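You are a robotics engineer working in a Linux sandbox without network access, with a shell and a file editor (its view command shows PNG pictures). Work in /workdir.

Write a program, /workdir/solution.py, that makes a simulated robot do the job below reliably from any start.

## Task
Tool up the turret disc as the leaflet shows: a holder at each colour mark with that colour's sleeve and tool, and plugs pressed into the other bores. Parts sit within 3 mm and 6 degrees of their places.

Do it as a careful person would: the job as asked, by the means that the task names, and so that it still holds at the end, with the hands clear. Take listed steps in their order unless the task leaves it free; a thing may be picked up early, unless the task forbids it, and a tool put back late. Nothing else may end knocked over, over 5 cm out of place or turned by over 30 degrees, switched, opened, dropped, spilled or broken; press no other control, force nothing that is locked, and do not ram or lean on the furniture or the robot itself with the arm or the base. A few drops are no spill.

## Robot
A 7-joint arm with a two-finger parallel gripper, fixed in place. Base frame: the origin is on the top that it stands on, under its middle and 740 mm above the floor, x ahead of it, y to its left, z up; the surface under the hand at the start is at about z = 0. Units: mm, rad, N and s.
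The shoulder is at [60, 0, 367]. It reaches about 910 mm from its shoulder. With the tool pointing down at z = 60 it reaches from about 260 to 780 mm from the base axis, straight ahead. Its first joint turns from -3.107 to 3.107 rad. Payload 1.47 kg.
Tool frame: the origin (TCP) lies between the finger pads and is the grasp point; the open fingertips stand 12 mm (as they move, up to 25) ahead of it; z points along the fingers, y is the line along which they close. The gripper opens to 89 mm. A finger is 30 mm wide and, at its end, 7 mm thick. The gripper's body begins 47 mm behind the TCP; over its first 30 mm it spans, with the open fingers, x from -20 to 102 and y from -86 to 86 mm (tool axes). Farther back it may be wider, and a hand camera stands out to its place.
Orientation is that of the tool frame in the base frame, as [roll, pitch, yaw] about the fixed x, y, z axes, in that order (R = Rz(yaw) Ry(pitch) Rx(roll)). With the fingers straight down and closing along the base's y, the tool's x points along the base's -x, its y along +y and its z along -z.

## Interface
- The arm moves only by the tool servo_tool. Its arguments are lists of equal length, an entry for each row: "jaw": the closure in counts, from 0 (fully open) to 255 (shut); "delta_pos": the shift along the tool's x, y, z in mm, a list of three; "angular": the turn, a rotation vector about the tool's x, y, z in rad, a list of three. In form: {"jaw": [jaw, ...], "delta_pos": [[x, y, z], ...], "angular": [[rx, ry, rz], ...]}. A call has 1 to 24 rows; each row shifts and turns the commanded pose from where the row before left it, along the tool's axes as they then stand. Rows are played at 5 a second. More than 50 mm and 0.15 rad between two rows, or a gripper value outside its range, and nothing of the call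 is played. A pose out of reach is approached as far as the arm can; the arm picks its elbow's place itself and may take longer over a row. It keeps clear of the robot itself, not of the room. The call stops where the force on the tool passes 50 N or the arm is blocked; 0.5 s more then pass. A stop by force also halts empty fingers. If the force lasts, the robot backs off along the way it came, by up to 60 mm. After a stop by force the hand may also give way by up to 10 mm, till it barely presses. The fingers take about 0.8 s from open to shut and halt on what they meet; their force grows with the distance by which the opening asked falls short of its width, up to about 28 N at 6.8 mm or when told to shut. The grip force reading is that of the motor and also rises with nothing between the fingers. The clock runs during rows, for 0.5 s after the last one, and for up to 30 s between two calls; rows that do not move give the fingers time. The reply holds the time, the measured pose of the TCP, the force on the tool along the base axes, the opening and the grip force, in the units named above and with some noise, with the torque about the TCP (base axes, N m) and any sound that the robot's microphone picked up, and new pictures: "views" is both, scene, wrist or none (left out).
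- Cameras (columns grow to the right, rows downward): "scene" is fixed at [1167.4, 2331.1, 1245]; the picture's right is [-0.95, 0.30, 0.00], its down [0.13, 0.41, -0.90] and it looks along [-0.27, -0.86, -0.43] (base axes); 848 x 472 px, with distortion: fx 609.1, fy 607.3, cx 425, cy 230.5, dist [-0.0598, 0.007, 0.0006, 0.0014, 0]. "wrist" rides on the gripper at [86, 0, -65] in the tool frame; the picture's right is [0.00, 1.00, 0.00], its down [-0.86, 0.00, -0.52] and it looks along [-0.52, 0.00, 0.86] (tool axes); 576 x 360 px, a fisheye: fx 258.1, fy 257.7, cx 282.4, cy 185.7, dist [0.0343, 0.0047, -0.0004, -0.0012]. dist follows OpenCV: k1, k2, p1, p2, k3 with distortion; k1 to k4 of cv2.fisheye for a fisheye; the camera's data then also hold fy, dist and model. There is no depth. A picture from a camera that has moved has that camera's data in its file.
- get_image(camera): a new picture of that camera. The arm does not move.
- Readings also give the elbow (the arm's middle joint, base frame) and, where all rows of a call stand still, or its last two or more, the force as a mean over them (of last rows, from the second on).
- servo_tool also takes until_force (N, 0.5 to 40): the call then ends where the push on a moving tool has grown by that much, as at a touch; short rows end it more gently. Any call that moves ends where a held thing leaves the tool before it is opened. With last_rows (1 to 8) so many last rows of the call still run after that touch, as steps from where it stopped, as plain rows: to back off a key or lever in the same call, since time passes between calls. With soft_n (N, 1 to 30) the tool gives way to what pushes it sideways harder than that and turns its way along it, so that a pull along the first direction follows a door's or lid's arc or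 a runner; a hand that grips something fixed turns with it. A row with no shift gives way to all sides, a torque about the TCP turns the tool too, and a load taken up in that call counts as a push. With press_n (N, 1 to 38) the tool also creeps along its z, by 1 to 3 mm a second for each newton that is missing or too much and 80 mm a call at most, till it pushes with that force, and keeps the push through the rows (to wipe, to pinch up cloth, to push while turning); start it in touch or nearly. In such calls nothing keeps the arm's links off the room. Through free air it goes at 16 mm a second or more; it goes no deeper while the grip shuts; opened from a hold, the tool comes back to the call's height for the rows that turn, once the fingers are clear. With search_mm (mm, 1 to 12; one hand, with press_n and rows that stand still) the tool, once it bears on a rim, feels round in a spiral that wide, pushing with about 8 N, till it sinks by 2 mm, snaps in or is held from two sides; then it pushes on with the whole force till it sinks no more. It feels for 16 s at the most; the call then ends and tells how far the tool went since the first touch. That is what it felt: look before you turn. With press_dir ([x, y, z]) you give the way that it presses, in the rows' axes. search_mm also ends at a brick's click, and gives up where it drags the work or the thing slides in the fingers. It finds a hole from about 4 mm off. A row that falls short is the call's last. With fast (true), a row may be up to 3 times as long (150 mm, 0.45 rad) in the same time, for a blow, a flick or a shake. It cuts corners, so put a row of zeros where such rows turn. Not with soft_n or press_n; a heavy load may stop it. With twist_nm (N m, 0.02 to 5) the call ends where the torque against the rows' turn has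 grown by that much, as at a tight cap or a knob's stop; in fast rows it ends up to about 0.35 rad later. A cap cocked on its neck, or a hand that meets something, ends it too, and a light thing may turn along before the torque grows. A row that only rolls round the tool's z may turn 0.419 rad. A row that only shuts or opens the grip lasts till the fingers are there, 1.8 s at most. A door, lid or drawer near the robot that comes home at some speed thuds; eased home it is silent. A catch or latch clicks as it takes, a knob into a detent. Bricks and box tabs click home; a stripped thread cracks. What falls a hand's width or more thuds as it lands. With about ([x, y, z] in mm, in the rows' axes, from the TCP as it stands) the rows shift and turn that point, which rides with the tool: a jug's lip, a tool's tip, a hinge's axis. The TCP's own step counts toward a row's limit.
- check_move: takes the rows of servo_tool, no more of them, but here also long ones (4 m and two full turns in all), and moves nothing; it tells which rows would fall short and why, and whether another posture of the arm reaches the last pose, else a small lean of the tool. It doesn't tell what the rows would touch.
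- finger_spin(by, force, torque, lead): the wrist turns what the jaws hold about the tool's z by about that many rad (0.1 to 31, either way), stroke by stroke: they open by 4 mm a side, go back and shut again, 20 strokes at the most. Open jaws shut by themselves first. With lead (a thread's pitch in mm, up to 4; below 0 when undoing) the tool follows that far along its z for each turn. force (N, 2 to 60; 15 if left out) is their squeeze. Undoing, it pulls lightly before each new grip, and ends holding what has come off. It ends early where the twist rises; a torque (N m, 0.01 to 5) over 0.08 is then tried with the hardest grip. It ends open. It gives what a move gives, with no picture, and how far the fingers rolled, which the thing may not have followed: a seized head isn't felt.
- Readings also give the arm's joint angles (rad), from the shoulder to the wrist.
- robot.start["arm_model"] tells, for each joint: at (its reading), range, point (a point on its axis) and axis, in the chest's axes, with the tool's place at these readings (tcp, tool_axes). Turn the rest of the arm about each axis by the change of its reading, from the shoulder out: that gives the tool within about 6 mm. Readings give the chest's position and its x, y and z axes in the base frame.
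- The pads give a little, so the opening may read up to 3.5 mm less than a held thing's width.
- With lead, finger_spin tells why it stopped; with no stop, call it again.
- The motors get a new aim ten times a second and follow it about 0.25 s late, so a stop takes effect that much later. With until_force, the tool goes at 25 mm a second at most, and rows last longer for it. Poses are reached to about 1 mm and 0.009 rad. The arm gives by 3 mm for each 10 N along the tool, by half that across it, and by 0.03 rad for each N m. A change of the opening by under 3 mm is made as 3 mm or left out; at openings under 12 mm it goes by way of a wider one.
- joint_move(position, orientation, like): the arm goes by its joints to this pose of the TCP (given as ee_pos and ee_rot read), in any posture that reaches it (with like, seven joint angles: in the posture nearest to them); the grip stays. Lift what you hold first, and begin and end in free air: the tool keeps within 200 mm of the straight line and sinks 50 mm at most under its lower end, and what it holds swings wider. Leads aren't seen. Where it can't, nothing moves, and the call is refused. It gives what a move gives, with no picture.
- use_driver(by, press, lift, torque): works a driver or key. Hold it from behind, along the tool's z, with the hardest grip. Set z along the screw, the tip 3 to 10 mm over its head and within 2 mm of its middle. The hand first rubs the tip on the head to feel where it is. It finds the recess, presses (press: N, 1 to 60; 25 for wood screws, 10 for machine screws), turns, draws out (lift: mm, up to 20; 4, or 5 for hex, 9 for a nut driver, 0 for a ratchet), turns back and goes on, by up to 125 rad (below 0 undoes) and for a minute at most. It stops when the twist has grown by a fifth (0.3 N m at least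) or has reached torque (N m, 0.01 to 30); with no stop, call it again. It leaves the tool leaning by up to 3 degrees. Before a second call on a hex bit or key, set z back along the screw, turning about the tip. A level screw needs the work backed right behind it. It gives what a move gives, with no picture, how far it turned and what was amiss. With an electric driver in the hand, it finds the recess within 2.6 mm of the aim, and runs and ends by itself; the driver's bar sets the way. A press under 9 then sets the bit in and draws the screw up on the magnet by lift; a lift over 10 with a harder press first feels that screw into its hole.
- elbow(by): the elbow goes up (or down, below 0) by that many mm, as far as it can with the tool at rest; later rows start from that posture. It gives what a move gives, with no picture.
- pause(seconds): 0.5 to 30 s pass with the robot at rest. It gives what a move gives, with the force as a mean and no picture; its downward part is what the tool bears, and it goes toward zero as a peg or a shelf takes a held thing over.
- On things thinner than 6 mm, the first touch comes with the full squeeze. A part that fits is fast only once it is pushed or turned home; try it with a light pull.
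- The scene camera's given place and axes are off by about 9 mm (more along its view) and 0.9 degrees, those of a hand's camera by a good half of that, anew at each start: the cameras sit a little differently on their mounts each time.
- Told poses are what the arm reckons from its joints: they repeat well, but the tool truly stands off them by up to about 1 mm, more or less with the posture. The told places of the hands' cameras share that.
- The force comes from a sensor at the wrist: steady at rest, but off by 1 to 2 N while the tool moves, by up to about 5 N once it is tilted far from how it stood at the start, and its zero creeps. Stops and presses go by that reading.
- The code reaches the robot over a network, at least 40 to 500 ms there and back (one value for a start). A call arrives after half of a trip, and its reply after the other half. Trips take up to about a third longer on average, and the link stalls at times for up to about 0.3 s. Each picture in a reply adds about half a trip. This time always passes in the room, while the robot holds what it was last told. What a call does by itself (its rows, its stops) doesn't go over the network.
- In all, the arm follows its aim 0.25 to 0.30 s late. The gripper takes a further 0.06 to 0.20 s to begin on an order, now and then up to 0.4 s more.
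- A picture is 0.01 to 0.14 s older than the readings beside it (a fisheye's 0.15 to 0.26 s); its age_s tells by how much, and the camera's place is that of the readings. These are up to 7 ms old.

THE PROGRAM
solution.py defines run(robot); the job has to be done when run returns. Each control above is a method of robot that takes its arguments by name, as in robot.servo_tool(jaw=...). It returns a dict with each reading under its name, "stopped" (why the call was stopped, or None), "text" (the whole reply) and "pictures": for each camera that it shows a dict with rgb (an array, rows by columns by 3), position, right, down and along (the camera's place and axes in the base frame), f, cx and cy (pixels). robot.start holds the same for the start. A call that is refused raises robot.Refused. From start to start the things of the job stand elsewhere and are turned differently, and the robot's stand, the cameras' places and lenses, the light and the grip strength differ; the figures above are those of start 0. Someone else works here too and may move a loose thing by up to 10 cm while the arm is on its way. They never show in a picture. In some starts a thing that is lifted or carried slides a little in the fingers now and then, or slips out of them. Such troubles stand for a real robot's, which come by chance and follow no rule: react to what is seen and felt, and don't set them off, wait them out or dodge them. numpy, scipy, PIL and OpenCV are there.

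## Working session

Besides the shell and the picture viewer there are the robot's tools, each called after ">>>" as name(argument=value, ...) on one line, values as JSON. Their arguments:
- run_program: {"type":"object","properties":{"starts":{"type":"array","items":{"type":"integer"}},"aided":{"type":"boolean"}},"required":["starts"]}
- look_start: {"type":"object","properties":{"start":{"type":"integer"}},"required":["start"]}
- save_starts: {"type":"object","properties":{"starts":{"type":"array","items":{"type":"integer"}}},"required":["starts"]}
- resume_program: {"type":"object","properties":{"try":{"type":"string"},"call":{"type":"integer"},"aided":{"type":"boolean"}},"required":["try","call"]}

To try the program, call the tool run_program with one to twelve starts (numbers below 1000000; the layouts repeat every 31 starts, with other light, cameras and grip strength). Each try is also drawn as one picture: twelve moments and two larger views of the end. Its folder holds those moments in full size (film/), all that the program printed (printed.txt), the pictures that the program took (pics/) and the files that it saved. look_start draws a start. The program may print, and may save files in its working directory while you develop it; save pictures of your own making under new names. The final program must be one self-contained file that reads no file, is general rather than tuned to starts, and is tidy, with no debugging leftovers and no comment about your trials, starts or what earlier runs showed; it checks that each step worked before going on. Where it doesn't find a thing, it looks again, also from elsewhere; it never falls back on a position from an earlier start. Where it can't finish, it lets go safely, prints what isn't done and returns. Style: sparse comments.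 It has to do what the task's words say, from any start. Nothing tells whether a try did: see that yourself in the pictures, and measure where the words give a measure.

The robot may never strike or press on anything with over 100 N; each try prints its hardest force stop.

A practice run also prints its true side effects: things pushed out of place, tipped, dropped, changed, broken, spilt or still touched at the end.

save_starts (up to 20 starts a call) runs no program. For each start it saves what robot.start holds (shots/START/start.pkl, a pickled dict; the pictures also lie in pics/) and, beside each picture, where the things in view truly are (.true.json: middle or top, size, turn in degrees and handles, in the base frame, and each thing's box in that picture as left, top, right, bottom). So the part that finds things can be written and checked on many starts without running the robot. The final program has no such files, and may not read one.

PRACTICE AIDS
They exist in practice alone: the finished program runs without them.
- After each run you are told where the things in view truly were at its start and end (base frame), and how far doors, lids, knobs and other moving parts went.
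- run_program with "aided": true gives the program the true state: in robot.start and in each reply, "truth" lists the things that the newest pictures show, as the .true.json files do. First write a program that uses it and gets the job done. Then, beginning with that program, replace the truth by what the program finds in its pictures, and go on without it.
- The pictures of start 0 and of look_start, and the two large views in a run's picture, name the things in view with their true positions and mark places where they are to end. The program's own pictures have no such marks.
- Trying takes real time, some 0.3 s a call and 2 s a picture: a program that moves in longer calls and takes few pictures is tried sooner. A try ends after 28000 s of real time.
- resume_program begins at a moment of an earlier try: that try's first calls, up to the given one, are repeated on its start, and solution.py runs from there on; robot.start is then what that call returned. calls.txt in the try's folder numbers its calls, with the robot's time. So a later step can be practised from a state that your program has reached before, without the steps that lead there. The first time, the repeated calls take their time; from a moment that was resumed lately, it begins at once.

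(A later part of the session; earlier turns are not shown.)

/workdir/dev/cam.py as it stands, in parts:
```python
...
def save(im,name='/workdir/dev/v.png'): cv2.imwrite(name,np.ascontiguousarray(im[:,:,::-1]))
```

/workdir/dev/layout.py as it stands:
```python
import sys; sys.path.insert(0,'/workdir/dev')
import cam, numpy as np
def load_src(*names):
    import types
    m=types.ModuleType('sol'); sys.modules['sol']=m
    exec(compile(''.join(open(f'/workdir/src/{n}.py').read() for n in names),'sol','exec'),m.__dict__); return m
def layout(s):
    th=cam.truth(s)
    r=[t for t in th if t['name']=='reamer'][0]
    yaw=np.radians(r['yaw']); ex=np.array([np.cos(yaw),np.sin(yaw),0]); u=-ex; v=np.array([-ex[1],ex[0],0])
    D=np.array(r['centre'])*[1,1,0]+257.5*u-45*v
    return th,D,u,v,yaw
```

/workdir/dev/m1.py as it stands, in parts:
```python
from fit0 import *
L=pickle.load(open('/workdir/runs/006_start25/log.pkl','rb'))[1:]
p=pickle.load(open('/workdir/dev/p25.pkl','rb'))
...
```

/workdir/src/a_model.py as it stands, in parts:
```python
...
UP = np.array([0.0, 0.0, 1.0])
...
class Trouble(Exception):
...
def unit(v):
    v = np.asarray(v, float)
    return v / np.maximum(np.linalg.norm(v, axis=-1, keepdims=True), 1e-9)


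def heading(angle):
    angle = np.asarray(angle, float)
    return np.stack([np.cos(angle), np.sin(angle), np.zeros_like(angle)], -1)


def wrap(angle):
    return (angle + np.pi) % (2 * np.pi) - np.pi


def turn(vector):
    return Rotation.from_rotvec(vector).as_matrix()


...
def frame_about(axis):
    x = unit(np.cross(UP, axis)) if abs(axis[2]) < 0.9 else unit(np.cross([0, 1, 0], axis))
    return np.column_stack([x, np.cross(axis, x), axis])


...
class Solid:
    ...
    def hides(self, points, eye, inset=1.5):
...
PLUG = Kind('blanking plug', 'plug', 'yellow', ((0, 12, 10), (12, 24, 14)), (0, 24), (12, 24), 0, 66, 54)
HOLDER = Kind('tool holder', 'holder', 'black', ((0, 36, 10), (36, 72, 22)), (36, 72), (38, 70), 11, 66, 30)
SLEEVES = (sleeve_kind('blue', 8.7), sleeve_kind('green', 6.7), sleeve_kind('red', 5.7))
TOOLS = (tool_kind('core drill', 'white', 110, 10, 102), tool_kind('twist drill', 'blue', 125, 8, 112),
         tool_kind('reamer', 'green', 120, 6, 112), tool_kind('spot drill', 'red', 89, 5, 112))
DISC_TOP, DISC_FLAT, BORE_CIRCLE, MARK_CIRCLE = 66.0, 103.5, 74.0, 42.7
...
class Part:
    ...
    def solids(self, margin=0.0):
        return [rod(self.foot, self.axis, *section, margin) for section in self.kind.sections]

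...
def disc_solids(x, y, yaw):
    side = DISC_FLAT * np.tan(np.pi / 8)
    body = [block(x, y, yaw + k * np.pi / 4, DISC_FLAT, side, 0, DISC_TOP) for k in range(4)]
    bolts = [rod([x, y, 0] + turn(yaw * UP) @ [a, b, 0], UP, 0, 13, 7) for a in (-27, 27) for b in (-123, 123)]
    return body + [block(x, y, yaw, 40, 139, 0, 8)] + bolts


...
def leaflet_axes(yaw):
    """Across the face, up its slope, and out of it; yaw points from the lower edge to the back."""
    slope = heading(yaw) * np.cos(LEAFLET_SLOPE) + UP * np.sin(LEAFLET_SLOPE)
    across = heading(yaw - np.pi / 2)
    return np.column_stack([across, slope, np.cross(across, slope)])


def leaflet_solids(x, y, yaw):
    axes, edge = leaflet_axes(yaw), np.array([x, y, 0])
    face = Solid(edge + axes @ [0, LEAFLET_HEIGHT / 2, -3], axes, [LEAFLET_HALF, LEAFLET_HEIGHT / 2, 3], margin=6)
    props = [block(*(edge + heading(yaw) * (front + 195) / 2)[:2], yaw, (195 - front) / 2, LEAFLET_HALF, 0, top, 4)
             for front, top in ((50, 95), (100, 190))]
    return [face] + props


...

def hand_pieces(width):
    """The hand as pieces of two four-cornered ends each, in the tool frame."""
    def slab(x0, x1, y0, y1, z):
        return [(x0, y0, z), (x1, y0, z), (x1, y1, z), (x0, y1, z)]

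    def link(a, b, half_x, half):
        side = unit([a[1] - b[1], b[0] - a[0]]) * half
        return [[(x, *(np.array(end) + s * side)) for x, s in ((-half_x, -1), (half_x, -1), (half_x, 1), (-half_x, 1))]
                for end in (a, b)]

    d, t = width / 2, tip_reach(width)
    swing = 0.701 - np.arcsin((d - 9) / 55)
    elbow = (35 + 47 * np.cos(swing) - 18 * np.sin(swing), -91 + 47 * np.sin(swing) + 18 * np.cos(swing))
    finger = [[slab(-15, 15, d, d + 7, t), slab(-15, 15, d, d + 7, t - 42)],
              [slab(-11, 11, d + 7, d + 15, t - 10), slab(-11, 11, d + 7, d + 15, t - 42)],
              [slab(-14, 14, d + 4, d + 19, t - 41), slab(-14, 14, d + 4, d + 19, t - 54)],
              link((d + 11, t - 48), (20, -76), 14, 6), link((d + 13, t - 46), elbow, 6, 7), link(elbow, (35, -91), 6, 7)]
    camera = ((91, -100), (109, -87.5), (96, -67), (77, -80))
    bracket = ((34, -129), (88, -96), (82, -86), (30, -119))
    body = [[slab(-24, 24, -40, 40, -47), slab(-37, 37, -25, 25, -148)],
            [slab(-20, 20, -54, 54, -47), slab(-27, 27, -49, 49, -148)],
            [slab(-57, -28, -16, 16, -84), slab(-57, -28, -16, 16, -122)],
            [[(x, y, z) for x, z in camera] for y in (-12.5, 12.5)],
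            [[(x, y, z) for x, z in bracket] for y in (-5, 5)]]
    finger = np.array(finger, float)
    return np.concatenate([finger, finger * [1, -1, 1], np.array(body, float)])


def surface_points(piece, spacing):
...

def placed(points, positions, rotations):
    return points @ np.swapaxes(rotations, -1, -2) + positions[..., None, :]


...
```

View /workdir/dev/v.png

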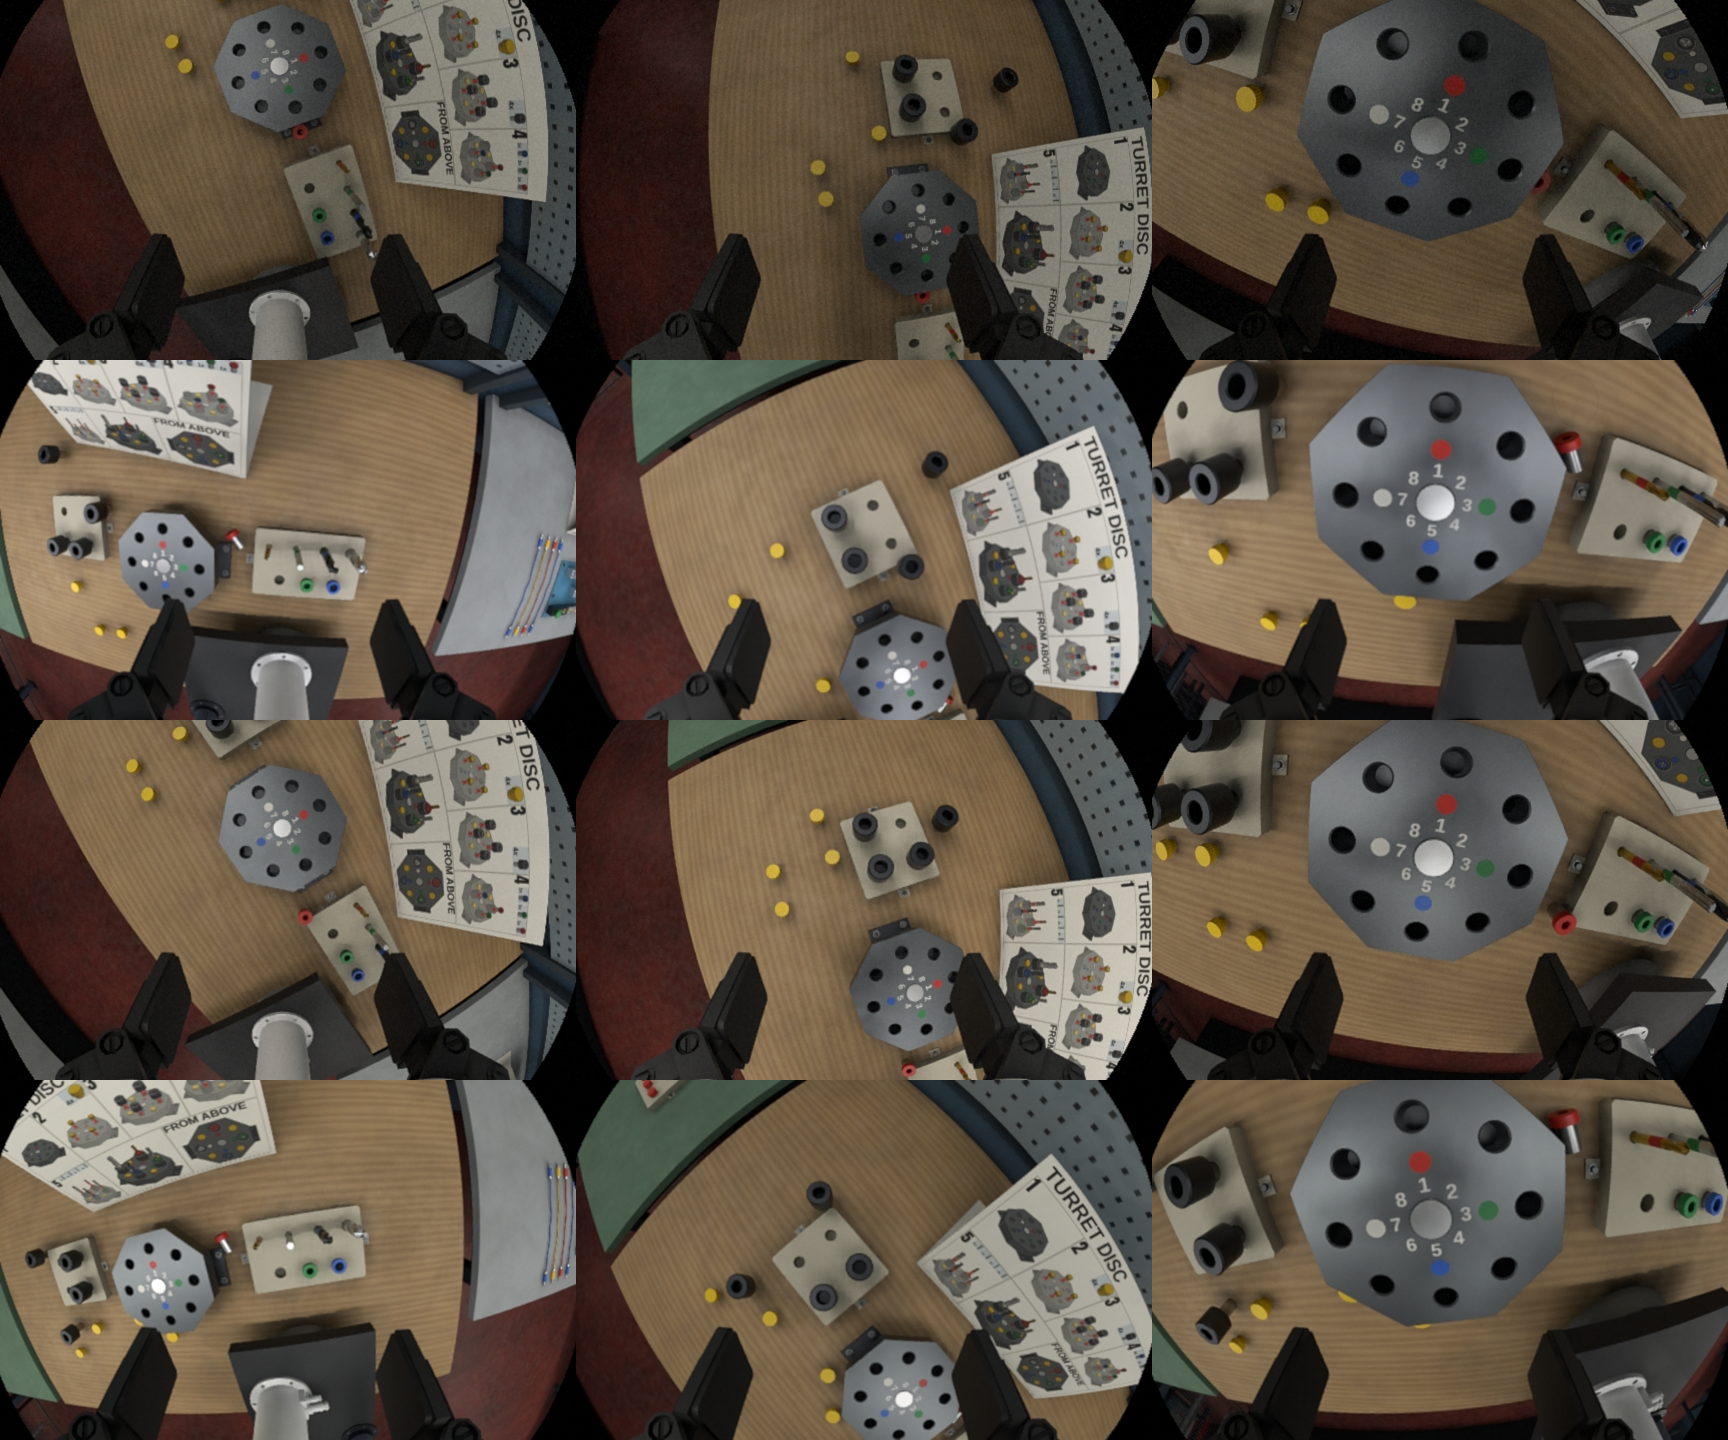

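```bash
cd /workdir && cat > src/d_see.py <<'E'


# ---------------------------------------------------------------- pictures

def ramp(value, zero, one):
    return np.clip((value - zero) / (one - zero), 0, 1)


class Camera:
    """What the pictures of the hand's camera share: the error of its mount and its colour cast."""

    def __init__(self):
        self.mount, self.gain = np.zeros(6), np.ones(3, np.float32)

    def balance(self, views):
        """Scales the colours so that the wooden top has a standard shade."""
        rgb = np.concatenate([view.rgb[:240:3, 90:490:3].reshape(-1, 3) for view in views]) + 2
        red, blue = np.log(rgb[:, 0] / rgb[:, 1]), np.log(rgb[:, 2] / rgb[:, 1])
        wood = (red > 0.02) & (red < 0.36) & (red - blue > 0.24) & (red - blue < 0.75) & (rgb[:, 1] > 25)
        if wood.sum() > 500:
            self.gain = (np.exp([0.17, 0, -0.3]) / np.median(rgb[wood], 0)).astype(np.float32)
        for view in views:
            view.maps.clear()


class View:
    def __init__(self, camera, picture, position, rotation, width):
        self.camera, self.lens, self.maps = camera, picture, {}
        self.rgb = cv2.GaussianBlur(picture['rgb'].astype(np.float32), (0, 0), 0.6)
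        self.position, self.rotation, self.width = position, rotation, width
        self.told = np.array([picture['right'], picture['down'], picture['along']], float)

    @property
    def eye(self):
        return self.lens['position'] + self.camera.mount[:3] @ self.told

    def project(self, points):
        q = (points - self.eye) @ self.told.T @ turn(self.camera.mount[3:])
        r = np.hypot(q[..., 0], q[..., 1]) + 1e-9
        t = np.arctan2(r, q[..., 2])
        bent = np.where(t < 1.4, t * np.polyval([*self.lens['dist'][3::-1], 1], t * t), 4) / r
        return q[..., :2] * bent[..., None] * [self.lens['f'], self.lens['fy']] + [self.lens['cx'], self.lens['cy']]

    def map(self, name):
        if name not in self.maps:
            if name == 'image':
                self.maps[name] = (self.rgb + 2) * self.camera.gain
            else:
                self.maps[name] = (self.open_field() if name == 'open' else likeness(self.map('image'), name)).astype(np.float32)
        return self.maps[name]

    def open_field(self):
        rows, columns = np.indices(self.rgb.shape[:2])
        inside = (np.hypot(columns - self.lens['cx'], rows - self.lens['cy']) < 1.09 * self.lens['f']).astype(np.uint8)
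        for piece in hand_pieces(self.width)[:FINGER_PIECES + 2]:
            uv = self.project(surface_points(piece, 12) @ self.rotation.T + self.position)
            cv2.fillConvexPoly(inside, cv2.convexHull(uv.round().astype(np.int32)), 0)
        return cv2.erode(inside, np.ones((7, 7), np.uint8), borderValue=0)

    def read(self, name, uv):
        flat = np.resize(uv.astype(np.float32), (uv.size // 2048 + 1, 1024, 2))
        values = cv2.remap(self.map(name), flat, None, cv2.INTER_LINEAR)
        return values.reshape(-1, *values.shape[2:])[:uv.size // 2].reshape(uv.shape[:-1] + values.shape[2:])

    def sees(self, points, solids=(), inset=1.5):
        seen = self.read('open', self.project(points)) > 0.5
        for solid in solids:
            seen[seen] = ~solid.hides(points[seen], self.eye, inset)
        return seen

    def edges(self, points, tangents, span):
        """For points on an outline: the likeliest edge across it, the direction across, and the edge's weight."""
        uv = self.project(points)
        along = unit(self.project(points + 0.2 * tangents) - uv)
        across = along[:, ::-1] * [1, -1]
        s = np.arange(-span - 1.5, span + 1.6, 0.5)
        line = uv[:, None] + s[:, None] * across[:, None]
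        profile = np.mean([self.read('image', line + k * along[:, None]) for k in (-1, 0, 1)], 0)
        step = profile[:, 2:] - profile[:, :-2]
        slope = np.linalg.norm(step, axis=2) / np.sqrt(profile[:, 1:-1].mean(2) + 0.2)
        before, peak, after, s = slope[:, :-2], slope[:, 1:-1], slope[:, 2:], s[2:-2]
        merit = np.where((peak >= before) & (peak > after), np.sqrt(peak) * np.exp(-0.5 * (s / span) ** 2), 0)
        pick = np.arange(len(uv)), merit.argmax(1)
        offset = s[pick[1]] + 0.25 * (after - before)[pick] / np.maximum((2 * peak - before - after)[pick], 1e-6)
        weight = ramp(peak[pick], 0.035, 0.13) * (merit[pick] > 0)
        return uv + np.clip(offset, -span, span)[:, None] * across, across, weight


def likeness(image, name):
    """How well each pixel has a named colour, from 0 to 1."""
    red, green, blue = np.moveaxis(np.log(cv2.GaussianBlur(image, (0, 0), 0.7) + 0.03), 2, 0)
    warm, light = red - blue, (red + green + blue) / 3
    if name == 'red':
        return ramp(red - np.maximum(green, blue), 0.33, 0.6) * ramp(red, -1.2, -0.8)
    if name == 'green':
        return ramp(green - np.maximum(red, blue), 0.06, 0.22) * ramp(green, -1.6, -1.2)
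    if name == 'blue':
        return ramp(blue - np.maximum(red, green), 0.18, 0.4) * ramp(blue, -1.4, -1.0)
    if name == 'yellow':
        return ramp(green - blue, 0.48, 0.72) * ramp(red - green, 0.42, 0.3) * ramp(green, -1.0, -0.6)
    if name == 'wood':
        return ramp(np.abs(warm - 0.47), 0.22, 0.13) * ramp(np.abs(red - green - 0.17), 0.13, 0.07) * ramp(green, -1.4, -1)
    if name == 'pale':
        return ramp(np.abs(warm), 0.33, 0.24) * ramp(light, -0.3, 0)
    if name == 'white':
        return ramp(np.abs(warm), 0.2, 0.1) * ramp(light, -0.9, -0.5)
    return ramp(light, -0.25, -0.7) * ramp(np.abs(warm + 0.05), 0.42, 0.28)


def mean_likeness(views, name, points, solids=(), doubt=0.5):
    """The mean likeness at points over the views that see them, held back where those are few."""
    total, count = np.zeros(points.shape[:-1]), np.zeros(points.shape[:-1])
    for view in views:
        seen = view.sees(points, solids)
        total[seen] += view.read(name, view.project(points[seen]))
        count += seen
    return total / (count + doubt), count


def circle(centre, axis, radius, n=28):
    spokes = heading(np.arange(n) * 2 * np.pi / n) @ frame_about(axis).T
    return centre + radius * spokes, np.cross(axis, spokes)


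def fit_edges(views, outline, put, guess, spread, spans):
    """Fits parameters so that outlines fall on edges in the views, and tells how well they do.

    outline(view, x) gives points and tangents in a model's frame, put(x, points) places those in the base frame.
    """
    x = np.array(guess, float)
    for span in spans:
        found = []
        for view in views:
            points, tangents = outline(view, x)
            if len(points):
                placed_points = put(x, points)
                found.append((view, points, *view.edges(placed_points, put(x, points + tangents) - placed_points, span)))
        if not found:
            return x, 0.0

        def misfit(x):
            return np.concatenate([((view.project(put(x, points)) - uv) * across).sum(1)
                                   for view, points, uv, across, _ in found])

        weight, error = np.concatenate([entry[-1] for entry in found]), misfit(x)
        J = np.column_stack([(misfit(x + 0.01 * d) - error) / 0.01 for d in np.diag(spread)])
        move, prior = np.zeros(len(x)), (x - guess) / spread
        for scale in (span, 0.5 * span, 0.3 * span, 0.25 * span):
            w = weight / (1 + ((error + J @ move) / scale) ** 2) ** 2
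            move = -np.linalg.solve(J.T @ (w[:, None] * J) + np.eye(len(x)), J.T @ (w * error) + prior)
        x += move * spread
    return x, float(np.sum(weight * np.exp(-0.5 * (misfit(x) / 0.8) ** 2)) / (len(weight) + 5))


# ---------------------------------------------------------------- the disc

@dataclass
class Disc:
    pose: np.ndarray    # x, y and the direction of bore 0
    marks: dict         # colour: number of its bore

    def spot(self, number, radius=BORE_CIRCLE, z=DISC_TOP):
        return np.array([*self.pose[:2], z]) + radius * heading(self.pose[2] - number * np.pi / 4)

    def outline(self, bores=range(8)):
        """The rims of the bores and marks, in the disc's own frame."""
        own = Disc(np.zeros(3), self.marks)
        rims = [circle(own.spot(k), UP, 11.0) for k in bores]
        rims += [circle(own.spot(k, MARK_CIRCLE), UP, 7.5) for k in self.marks.values()]
        return [np.concatenate(part) for part in zip(*rims)]


def on_bench(pose, points):
    return points @ turn(pose[2] * UP).T + [pose[0], pose[1], 0]


def ground(centre, half, step, z=0.0):
    ticks = np.arange(-half, half + step / 2, step)
    x, y = np.meshgrid(centre[0] + ticks, centre[1] + ticks)
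    return np.stack([x, y, np.full_like(x, z)], -1)


def find_disc(view, step=2.5):
    """Looks for a ring of eight dark bores with the four colour marks inside it."""
    def shifted(image, radius, angle):
        dx, dy = radius * heading(angle)[:2] / step
        return cv2.warpAffine(image, np.float32([[1, 0, -dx], [0, 1, -dy]]), image.shape[::-1])

    def spots(image, radius):
        return cv2.GaussianBlur(image, (0, 0), 0.5 * radius / step) - cv2.GaussianBlur(image, (0, 0), 1.3 * radius / step)

    grid = ground(view.eye, 450, step, DISC_TOP)
    uv, seen = view.project(grid), view.sees(grid)
    light = np.log(view.read('image', uv).mean(2) + 0.2)
    dark = np.clip(-4 * spots(light, 11), -1, 1) * seen
    paints = {name: 3 * spots(view.read(name, uv), 7.5) * seen for name in ('red', 'green', 'blue')}
    paints['white'] = 4 * spots(light, 7.5) * seen
    best = (0, None)
    for yaw in np.radians(np.arange(0, 45, 3)):
        angles = yaw - np.arange(8) * np.pi / 4
        marks = {name: np.array([shifted(paint, MARK_CIRCLE, a) for a in angles]) for name, paint in paints.items()}
        score = np.mean([shifted(dark, BORE_CIRCLE, a) for a in angles], 0).clip(0)
        score *= np.mean([mark.max(0).clip(0, 0.8) for mark in marks.values()], 0)
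        at = np.unravel_index(score.argmax(), score.shape)
        numbers = {name: int(mark[:, at[0], at[1]].argmax()) for name, mark in marks.items()}
        if score[at] > best[0] and len(set(numbers.values())) == 4:
            first = numbers['red']
            best = (score[at], Disc(np.array([*grid[at][:2], angles[first]]), {c: (k - first) % 8 for c, k in numbers.items()}))
    return best


def calibrate(camera, disc, views, solids, spans):
    """Fits the disc's pose and the camera's mount together."""
    points, tangents = disc.outline()

    def put(x, points):
        camera.mount = x[3:]
        return on_bench(x, points)

    def outline(view, x):
        seen = view.sees(put(x, points), solids)
        return points[seen], tangents[seen]

    spread = np.array([8, 8, 0.05, 4, 4, 4, 0.01, 0.01, 0.01])
    x, score = fit_edges(views, outline, put, np.r_[disc.pose, camera.mount], spread, spans)
    disc.pose, camera.mount = x[:3], x[3:]
    for view in views:
        view.maps.pop('open', None)
    return score
E
sed -i 's/^def hand_pieces(width):/FINGER_PIECES = 12\n\n\ndef hand_pieces(width):/' src/a_model.py
cat > dev/data.py <<'E'
from layout import *
import glob,pickle,cv2,time,os
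S=load_src('a_model','b_plan','c_arm','d_see',*(['e_find'] if os.path.exists('/workdir/src/e_find.py') else [])); globals().update({k:v for k,v in vars(S).items() if not k.startswith('__')})
K={k.name:k for k in (PLUG,HOLDER)+SLEEVES+TOOLS}
np.set_printoptions(suppress=True,linewidth=220,precision=2)
FILES=sorted(glob.glob('/workdir/runs/01[01]_*/survey.pkl'))
def load(f):
    d=pickle.load(open(f,'rb')); c=Camera()
    vs=[View(c,o['pictures']['wrist'],np.array(o['ee_pos']),Rotation.from_euler('xyz',o['ee_rot']).as_matrix(),o['width']) for o in d['log']]
    for v,o in zip(vs,d['log']): v.tag=o['tag']
    r=[t for t in d['things'] if t['name']=='reamer'][0]
    yaw=np.radians(r['yaw']); D=np.array(r['centre'])*[1,1,0]-257.5*heading(yaw)-45*heading(yaw+np.pi/2)
    return d,c,vs,np.array([*D[:2],wrap(yaw+np.pi/2)])
def draw(v,pts,col=(0,255,0),im=None,z=2):
    if im is None: im=cv2.resize(np.clip(v.map('image')*120,0,255).astype(np.uint8),None,fx=z,fy=z,interpolation=cv2.INTER_CUBIC)
    for u in v.project(pts):
        x,y=np.round((u+.5)*z-.5).astype(int)
        if 0<=x<im.shape[1] and 0<=y<im.shape[0]: im[y,x]=col
    return im
E
cat > dev/t1.py <<'E'
from data import *
for f in FILES:
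    d,c,vs,D=load(f); c.balance(vs[:3]); t0=time.time(); out=[]; best=(0,None)
    for v in vs[:6]:
        s,disc=find_disc(v)
        if disc is None: out.append('none'); continue
        e=disc.pose-D; e[2]=wrap(e[2]); ok=np.hypot(*e[:2])<20 and abs(e[2])<.1 and disc.marks==dict(red=0,green=2,blue=4,white=6)
        out.append('%.2f%s'%(s,'+' if ok else '-'))
        if s>best[0]: best=(s,disc,v)
    print(f[14:26],out,'%.1fs'%(time.time()-t0))
E
cd dev; OMP_NUM_THREADS=1 python3 t1.py
```

```text
010_start2/s ['0.80+', '0.15-', '0.80+', '0.80+', '0.80+', '0.12-'] 1.2s
010_start7/s ['0.11-', '0.14-', '0.70+', '0.80+', '0.70+', 'none'] 1.0s
011_start13/ ['0.80+', '0.17-', '0.80+', '0.80+', 'none', 'none'] 1.1s
011_start17/ ['0.19-', '0.70+', '0.78+', '0.70+', 'none', '0.11-'] 1.1s
011_start21/ ['0.18-', 'none', '0.70+', '0.80+', '0.70+', 'none'] 1.2s
011_start23/ ['none', '0.14-', '0.79+', '0.80+', 'none', '0.09-'] 1.1s
011_start31/ ['0.79+', '0.80+', '0.80+', '0.80+', 'none', '0.08-'] 1.0s
011_start34/ ['0.59+', '0.12-', '0.77+', '0.80+', 'none', 'none'] 1.0s
011_start36/ ['0.80+', '0.12-', '0.78+', '0.80+', 'none', 'none'] 1.0s
011_start40/ ['none', '0.13-', '0.80+', '0.80+', 'none', 'none'] 1.1s
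011_start47/ ['none', '0.11-', '0.68+', '0.74+', '0.70+', 'none'] 1.2s
011_start51/ ['0.80+', '0.70+', '0.80+', '0.77+', 'none', '0.12-'] 1.0s
```

```bash
cd /workdir/dev && cat >> data.py <<'E'
def true_leaflet(d):
    t=[t for t in d['things'] if t['name']=='leaflet'][0]; ly=np.radians(t['yaw'])+np.pi/2
    return np.array([*(np.array(t['centre'])-96*heading(ly))[:2],wrap(ly)])
def calibrated(f):
    d,c,vs,D=load(f); c.balance(vs[:3])
    disc=max((find_disc(v) for v in vs[1:6]),key=lambda x:x[0])[1]
    sol=leaflet_solids(*true_leaflet(d))
    far=[v for v in vs if v.tag!='close']
    s1=calibrate(c,disc,far,sol,(5,4,3,2)); m1=c.mount.copy(); p1=disc.pose.copy()
    s2=calibrate(c,disc,vs,sol,(6,4,3,2,2))
    return d,c,vs,D,disc,(s1,m1,p1,s2)
E
cat > t2.py <<'E'
from data import *
ims=[]
for f in FILES:
    t0=time.time(); d,c,vs,D,disc,(s1,m1,p1,s2)=calibrated(f); k=np.array([1,1,1,57.3,57.3,57.3])
    print(f[14:26],'%.2f %.2f'%(s1,s2),m1*k,c.mount*k,(p1-D)[:2],(disc.pose-D)[:2],np.degrees(wrap(disc.pose[2]-D[2])).round(2),'%.1fs'%(time.time()-t0))
    if len(ims)<4 and f[14:26] in('010_start2/s','011_start21/'):
        for v in (vs[3],vs[-2]):
            im=draw(v,on_bench(disc.pose,disc.outline()[0])); im[cv2.resize(v.map('open'),None,fx=2,fy=2)<.5,2]=120; ims.append(im[:,150:1000])
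cam.save(cam.grid(ims,2))
E
OMP_NUM_THREADS=1 python3 t2.py
```

```text
010_start2/s 0.69 0.75 [ 1.99 -0.05  0.45 -0.37  0.27 -0.16] [ 2.44  1.88  1.76 -0.37  0.28 -0.16] [ 2.58 -0.76] [ 0.25 -0.48] 0.16 1.3s
010_start7/s 0.77 0.76 [ 2.92  2.07 -1.5  -0.19  0.04 -0.07] [ 1.51  2.05 -1.92 -0.19  0.12 -0.08] [ 1.42 -1.77] [ 0.62 -1.59] 0.01 1.3s
011_start13/ 0.66 0.77 [-0.51  0.33  2.41 -0.41  0.01  0.1 ] [-2.13  3.    4.01 -0.35  0.08 -0.04] [ 2.08 -1.31] [0.57 0.92] 0.01 1.2s
011_start17/ 0.66 0.69 [ -2.91  -3.38 -10.19   0.02   0.45   0.51] [ -3.32  -4.69 -10.41  -0.15   0.52   0.47] [0.73 0.14] [ 0.7  -0.14] 0.05 1.1s
011_start21/ 0.68 0.72 [-1.33 -1.77 -5.94 -0.05  0.44 -0.12] [-1.   -1.23 -6.42 -0.01  0.42 -0.12] [ 0.41 -0.41] [ 0.46 -1.  ] -0.0 1.1s
011_start23/ 0.74 0.77 [-0.53  3.67 -1.06  0.5   0.27 -0.15] [-0.16  2.66 -1.62  0.36  0.27 -0.08] [ 1.13 -2.09] [ 0.61 -1.43] 0.1 1.1s
011_start31/ 0.48 0.32 [10.67  3.14 -3.91  0.02 -0.98  0.46] [14.1   2.2  -2.44 -0.22 -1.39  0.71] [ 4.05 -6.12] [ 3.85 -5.9 ] -1.07 1.1s
011_start34/ 0.46 0.33 [-5.24 -0.71  6.11 -0.2   1.1  -0.22] [-6.36  4.64  7.47  0.68  1.36 -0.08] [6.74 0.81] [ 7.78 -0.88] 0.53 1.2s
011_start36/ 0.74 0.75 [ 3.35 -0.18 -7.74  0.36  0.13  0.09] [ 1.46 -1.21 -7.26  0.23  0.27  0.05] [0.33 0.01] [0.55 0.85] -0.05 1.2s
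011_start40/ 0.77 0.78 [-1.35  2.95 -1.25  0.29  0.4  -0.12] [-0.82  3.01 -1.21  0.24  0.35 -0.08] [1.84 0.53] [1.18 0.67] 0.04 1.3s
011_start47/ 0.70 0.73 [ 2.59 -1.47 11.34  0.21 -0.07 -0.23] [ 3.6  -1.43 11.03  0.19 -0.17 -0.2 ] [-0.35  0.42] [-0.7   0.58] -0.01 1.3s
011_start51/ 0.80 0.79 [ 4.48  1.69 -1.27 -0.1   0.01 -0.51] [ 4.23  1.77 -1.41 -0.1   0.03 -0.5 ] [0.27 0.72] [0.12 0.8 ] 0.02 1.3s
```

View /workdir/dev/v.png

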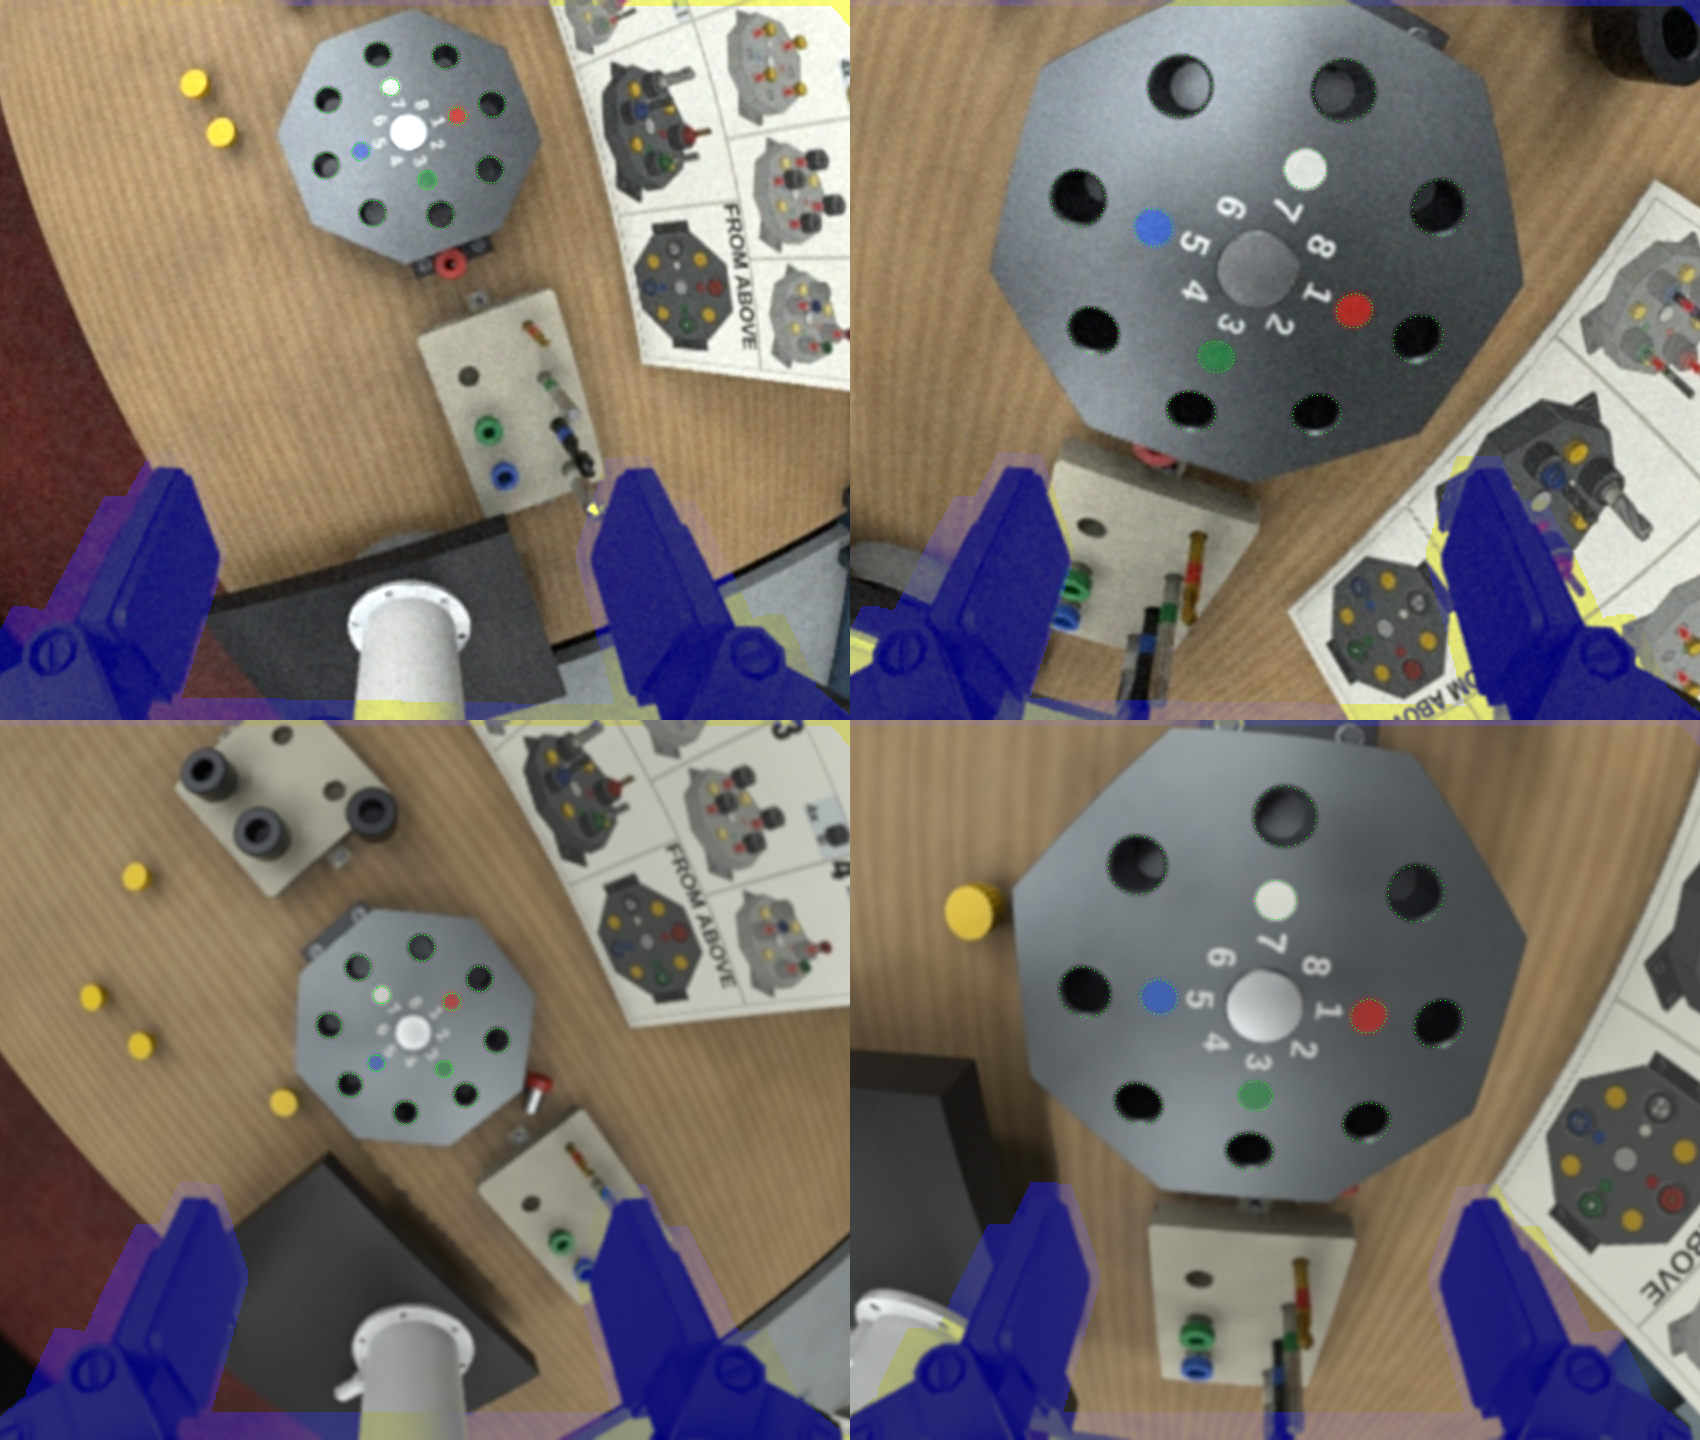

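```bash
cd /workdir && python3 - <<'E'
p='src/d_see.py'; s=open(p).read()
old=s[s.index("def calibrate("):]
new='''def disc_in_view(view, disc, solids, spread, spans, bores=range(8)):
    """The disc's x, y, yaw and rise as one view shows them, and how well it fits."""
    points, tangents = disc.outline(bores)

    def outline(view, x):
        seen = view.sees(on_bench(x, points), solids)
        return points[seen], tangents[seen]

    return fit_edges([view], outline, on_bench, np.r_[disc.pose, 0], np.array(spread), spans)


def calibrate(camera, views):
    """Finds the disc, and with it the true place of the camera on the hand."""
    sightings = []
    for view in views:
        if 'disc' not in view.maps:
            view.maps['disc'] = None
            score, disc = find_disc(view)
            if score > 0.4:
                pose, fit = disc_in_view(view, disc, (), [4, 4, 0.05, 10], (5, 4, 3, 2))
                if fit > 0.35:
                    view.maps['disc'] = (score, disc, view.project(on_bench(pose, disc.outline()[0][::14])))
        if view.maps['disc']:
            sightings.append((view, *view.maps['disc']))
    if not sightings:
        raise Trouble('the disc is not to be seen')
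    disc = max(sightings, key=lambda s: s[1])[2]
    sightings = [s for s in sightings if s[2].marks == disc.marks]
    points, tangents = disc.outline()
    spread = np.array([30, 30, 0.1, 5, 5, 7, 0.008, 0.008, 0.008])

    def put(x, points):
        camera.mount = x[3:]
        return on_bench(x[:3], points)

    def outline(view, x):
        seen = view.sees(put(x, points))
        return points[seen], tangents[seen]

    def misfit(x):
        at = put(x, points[::14])
        return np.concatenate([(view.project(at) - uv).ravel() for view, _, _, uv in sightings] + [x[3:] / spread[3:]])

    rough = least_squares(misfit, np.r_[disc.pose, camera.mount], x_scale=spread, loss='soft_l1').x
    x, _ = fit_edges([s[0] for s in sightings], outline, put, rough, spread / 4, (3, 2, 2))
    camera.mount = x[3:]
    for view in views:
        view.maps.pop('open', None)
    return Disc(x[:3], disc.marks)
'''
s=s.replace(old,new)
s=s.replace("""    return points @ turn(pose[2] * UP).T + [pose[0], pose[1], 0]""","""    \"\"\"Places points by a pose of x, y, yaw and, if given, rise.\"\"\"
    return points @ turn(pose[2] * UP).T + [pose[0], pose[1], np.sum(pose[3:])]""")
open(p,'w').write(s)
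p='dev/data.py'; s=open(p).read()
s=s[:s.index("def calibrated(")]+'''def calibrated(f):
    d,c,vs,D=load(f); c.balance(vs[:3])
    d1=calibrate(c,[v for v in vs if v.tag!='close']); m1=c.mount.copy()
    disc=calibrate(c,vs)
    return d,c,vs,D,disc,(m1,d1.pose)
'''
open(p,'w').write(s)
E
cd dev; cat > t2.py <<'E'
from data import *
stats={}
for f in FILES:
    t0=time.time(); d,c,vs,D,disc,(m1,p1)=calibrated(f); k=np.array([1,1,1,57.3,57.3,57.3])
    print(f[14:26],m1*k,c.mount*k,(p1-D)[:2],(disc.pose-D)[:2],np.degrees(wrap(disc.pose[2]-D[2])).round(2),'%.1fs'%(time.time()-t0),end=' ')
    print(np.array([(disc_in_view(v,disc,(),[3,3,.02,3],(3,2))[0]-np.r_[disc.pose,0])[[0,1,3]] for v in vs if v.tag=='close']).std(0))
    ly=true_leaflet(d); sol=leaflet_solids(*ly)+disc_solids(*D)
    parts=[Part(K[t['name']],np.array([*t['centre'][:2],t['foot_top_z'][0]])) for t in d['things'] if t['name'] in K and not t['tilt']]
    def add(n,P,so):
        for v in vs:
            s=v.sees(P,so); im=v.read('image',v.project(P[s])); stats.setdefault(n,[]).append(np.log(im+.03))
    for p in parts:
        so=sol+[x for q in parts if q is not p for x in q.solids(3)]
        if p.kind.group=='tool': add(p.kind.name,p.at(np.array([[52.],[56]])),so)
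        else: add(p.kind.name,circle(p.at(p.kind.length),UP,(p.kind.radius+p.kind.bore)/2,8)[0],so)
        if p.kind.group=='holder':
            for v in vs:
                P=(p.at(50)+22*unit((v.eye-p.foot)*[1,1,0]))[None]
                if np.hypot(*(v.eye-p.foot)[:2])>200 and v.sees(P,so)[0]: stats.setdefault('holder side',[]).append(np.log(v.read('image',v.project(P))+.03))
    so=sol+[x for q in parts for x in q.solids(3)]
    add('rack',on_bench(D,np.array([[-45,200,26],[10,260,26],[70,300,26],[50,-260,26],[-10,-260,26.]])),so)
    add('disc',on_bench(D,circle(66*UP,UP,94,8)[0]),so[:3])
    add('paper',np.array([*ly[:2],0])+np.array([[x,y,0] for x in(-204,204) for y in (40,100,200,260)])@leaflet_axes(ly[2]).T,[])
for n,L in stats.items():
    L=np.concatenate(L); q=lambda x:np.percentile(x,[3,20,50,80,97])
    print('%-14s'%n,len(L),'r-g',q(L[:,0]-L[:,1]),'b-g',q(L[:,2]-L[:,1]),'r-b',q(L[:,0]-L[:,2]),'light',q(L.mean(1)))
E
OMP_NUM_THREADS=1 python3 t2.py
```

```text
010_start2/s [ 3.5   3.17  1.96 -0.25  0.2  -0.2 ] [ 2.37  1.58  1.46 -0.46  0.31 -0.23] [ 0.11 -0.77] [ 0.21 -0.47] 0.24 4.0s [0.12 0.1  0.04]
010_start7/s [ 2.77  0.34 -1.84 -0.36  0.06 -0.09] [ 1.62  1.89 -1.9  -0.24  0.1  -0.17] [ 1.68 -1.51] [ 0.6  -1.57] 0.11 3.4s [0.1  0.16 0.2 ]
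011_start13/ [-1.4   4.37  3.77 -0.18 -0.02 -0.07] [-2.13  2.77  3.82 -0.41  0.08 -0.05] [0.94 0.99] [0.54 0.93] 0.02 3.4s [0.04 0.09 0.13]
011_start17/ [ 3.55 -7.6  -9.79 -0.47 -0.02  0.83] [ -3.42  -4.67 -10.48  -0.14   0.54   0.54] [ 1.22 -1.86] [ 0.71 -0.16] -0.01 3.2s [0.07 0.1  0.33]
011_start21/ [-0.5  -5.32 -5.91 -0.47  0.37 -0.09] [-1.09 -1.37 -6.44 -0.05  0.44 -0.1 ] [ 0.69 -0.46] [ 0.47 -1.03] -0.01 2.9s [0.06 0.13 0.2 ]
011_start23/ [ 1.28 -1.74 -2.02 -0.07  0.11 -0.04] [-0.09  2.21 -1.54  0.24  0.26 -0.12] [ 0.84 -2.88] [ 0.59 -1.42] 0.13 3.4s [0.08 0.09 0.15]
011_start31/ [-4.48  3.05 -0.31 -0.33 -0.07 -0.14] [-4.8   0.77 -0.21 -0.64 -0.02 -0.1 ] [1.08 0.8 ] [0.83 0.71] 0.05 3.5s [0.07 0.05 0.18]
011_start34/ [ 7.53  4.91  9.11 -0.25  0.04  0.1 ] [ 5.85  2.04  9.52 -0.6   0.22  0.17] [-1.37 -0.05] [-1.14  0.23] 0.0 3.6s [0.05 0.06 0.15]
011_start36/ [ 3.77 -2.23 -7.81  0.05  0.08  0.05] [ 1.36 -1.37 -7.36  0.18  0.29  0.04] [-0.01  0.16] [0.54 0.85] -0.03 3.5s [0.09 0.08 0.15]
011_start40/ [-0.87  1.08 -2.37  0.1   0.25 -0.15] [-0.69  2.82 -1.33  0.18  0.33 -0.14] [2.59 0.91] [1.16 0.7 ] 0.09 3.6s [0.09 0.11 0.15]
011_start47/ [ 2.86 -3.61 11.86 -0.08 -0.13 -0.21] [ 3.59 -1.47 10.96  0.17 -0.18 -0.17] [-0.33  0.72] [-0.71  0.59] -0.05 3.9s [0.08 0.03 0.18]
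011_start51/ [ 4.61  1.3  -1.25 -0.16 -0.01 -0.51] [ 4.2   1.73 -1.43 -0.11  0.03 -0.48] [0.21 0.75] [0.11 0.8 ] -0.0 3.9s [0.16 0.06 0.25]
tool holder    4089 r-g [-0.08 -0.05 -0.03  0.02  0.12] b-g [-0.21 -0.07  0.02  0.04  0.06] r-b [-0.13 -0.09 -0.05  0.08  0.33] light [-1.18 -0.94 -0.63 -0.26 -0.02]
holder side    471 r-g [-0.04  0.    0.04  0.1   0.18] b-g [-0.36 -0.21 -0.13 -0.08 -0.02] r-b [-0.    0.09  0.17  0.3   0.52] light [-1.86 -1.53 -1.33 -1.17 -0.93]
red sleeve     381 r-g [0.31 0.64 0.78 0.94 1.11] b-g [-0.16 -0.1  -0.07 -0.04  0.02] r-b [0.29 0.71 0.85 1.04 1.23] light [-0.56 -0.38 -0.25 -0.12  0.07]
spot drill     180 r-g [0.22 0.32 0.48 0.95 1.17] b-g [-0.92 -0.67 -0.55 -0.38 -0.24] r-b [0.66 0.88 1.08 1.41 1.53] light [-1.16 -0.99 -0.7  -0.52 -0.33]
green sleeve   647 r-g [-0.82 -0.64 -0.51 -0.38 -0.09] b-g [-0.5  -0.43 -0.37 -0.31 -0.07] r-b [-0.33 -0.21 -0.14 -0.06  0.02] light [-0.78 -0.4  -0.26 -0.12  0.03]
reamer         176 r-g [-0.84 -0.5  -0.1  -0.02  0.02] b-g [-0.62 -0.51 -0.23 -0.17 -0.13] r-b [-0.25 -0.04  0.11  0.15  0.2 ] light [-1.1  -0.81 -0.38 -0.22 -0.05]
blue sleeve    522 r-g [-0.47 -0.33 -0.21 -0.12 -0.02] b-g [0.03 0.24 0.38 0.49 0.58] r-b [-1.04 -0.82 -0.59 -0.37 -0.06] light [-0.83 -0.28 -0.11  0.02  0.18]
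twist drill    137 r-g [-0.43 -0.24 -0.07  0.02  0.11] b-g [-0.19 -0.07  0.17  0.39  0.56] r-b [-0.98 -0.64 -0.22  0.08  0.29] light [-1.54 -1.29 -1.08 -0.8  -0.45]
core drill     100 r-g [-0.04  0.01  0.05  0.12  0.15] b-g [-0.29 -0.24 -0.16 -0.11 -0.06] r-b [0.03 0.12 0.22 0.38 0.43] light [-1.01 -0.48 -0.37 -0.24 -0.14]
blanking plug  3675 r-g [0.12 0.14 0.15 0.16 0.16] b-g [-1.59 -1.35 -1.1  -0.88 -0.65] r-b [0.78 1.02 1.24 1.51 1.75] light [-0.06  0.06  0.17  0.28  0.44]
rack           477 r-g [0.   0.01 0.02 0.13 0.17] b-g [-0.38 -0.25 -0.12 -0.11 -0.09] r-b [0.1  0.12 0.14 0.4  0.58] light [-0.57 -0.21  0.09  0.31  0.47]
disc           940 r-g [-0.08 -0.07 -0.06 -0.05 -0.04] b-g [-0.    0.01  0.02  0.03  0.05] r-b [-0.11 -0.09 -0.08 -0.07 -0.05] light [-0.56 -0.4  -0.05  0.21  0.4 ]
paper          658 r-g [-0.02 -0.    0.    0.02  0.16] b-g [-0.29 -0.08 -0.06 -0.05 -0.02] r-b [0.01 0.05 0.06 0.1  0.46] light [-0.14  0.32  0.45  0.55  0.64]
```

```bash
cd /workdir/dev && cat > t3.py <<'E'
from data import *
L=pickle.load(open('/workdir/runs/006_start25/log.pkl','rb'))[1:]
c=Camera(); vs=[View(c,o['pictures']['wrist'],np.array(o['ee_pos']),Rotation.from_euler('xyz',o['ee_rot']).as_matrix(),o['width']) for o in L]
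c.balance(vs); disc=calibrate(c,vs); print(c.mount,disc.pose)
th,D,u,v_,yaw=layout(25); rows=[]
for nm in ('core drill','twist drill','reamer','spot drill','green sleeve'):
    t=[t for t in th if t['name']==nm][0]; P=np.array([*t['centre'][:2],6.])
    cand=sorted([(np.linalg.norm(v.eye-P-60*UP)/np.hypot(*unit(v.eye-P-60*UP)[:2]),i) for i,v in enumerate(vs) if v.sees(P+np.array([[25.],[60],[125]])*UP).all()])[:3]
    for _,i in cand:
        v=vs[i]; h=unit((v.eye-P)*[1,1,0]); side=np.cross(UP,h); X,Z=np.meshgrid(np.arange(-18,18,1/6),np.arange(135,0,-1/6))
        r=K[nm].sections[0][2]
        G=P+X[...,None]*side+Z[...,None]*UP+np.sqrt(np.maximum(r*r-X*X,0))[...,None]*h
        im=np.clip(v.read('image',v.project(G))*150,0,255).astype(np.uint8).copy()
        for z in range(0,135,10): cv2.line(im,(0,(135-z)*6),(12,(135-z)*6),(255,0,255),1); cv2.putText(im,str(z),(14,(135-z)*6+4),0,.4,(255,0,255))
        rows.append(im)
cam.save(cam.grid(rows,8))
E
OMP_NUM_THREADS=1 python3 t3.py
```

```text
[ 1.14 -1.46  2.71 -0.01  0.01 -0.  ] [366.98  58.02  -0.79]
```

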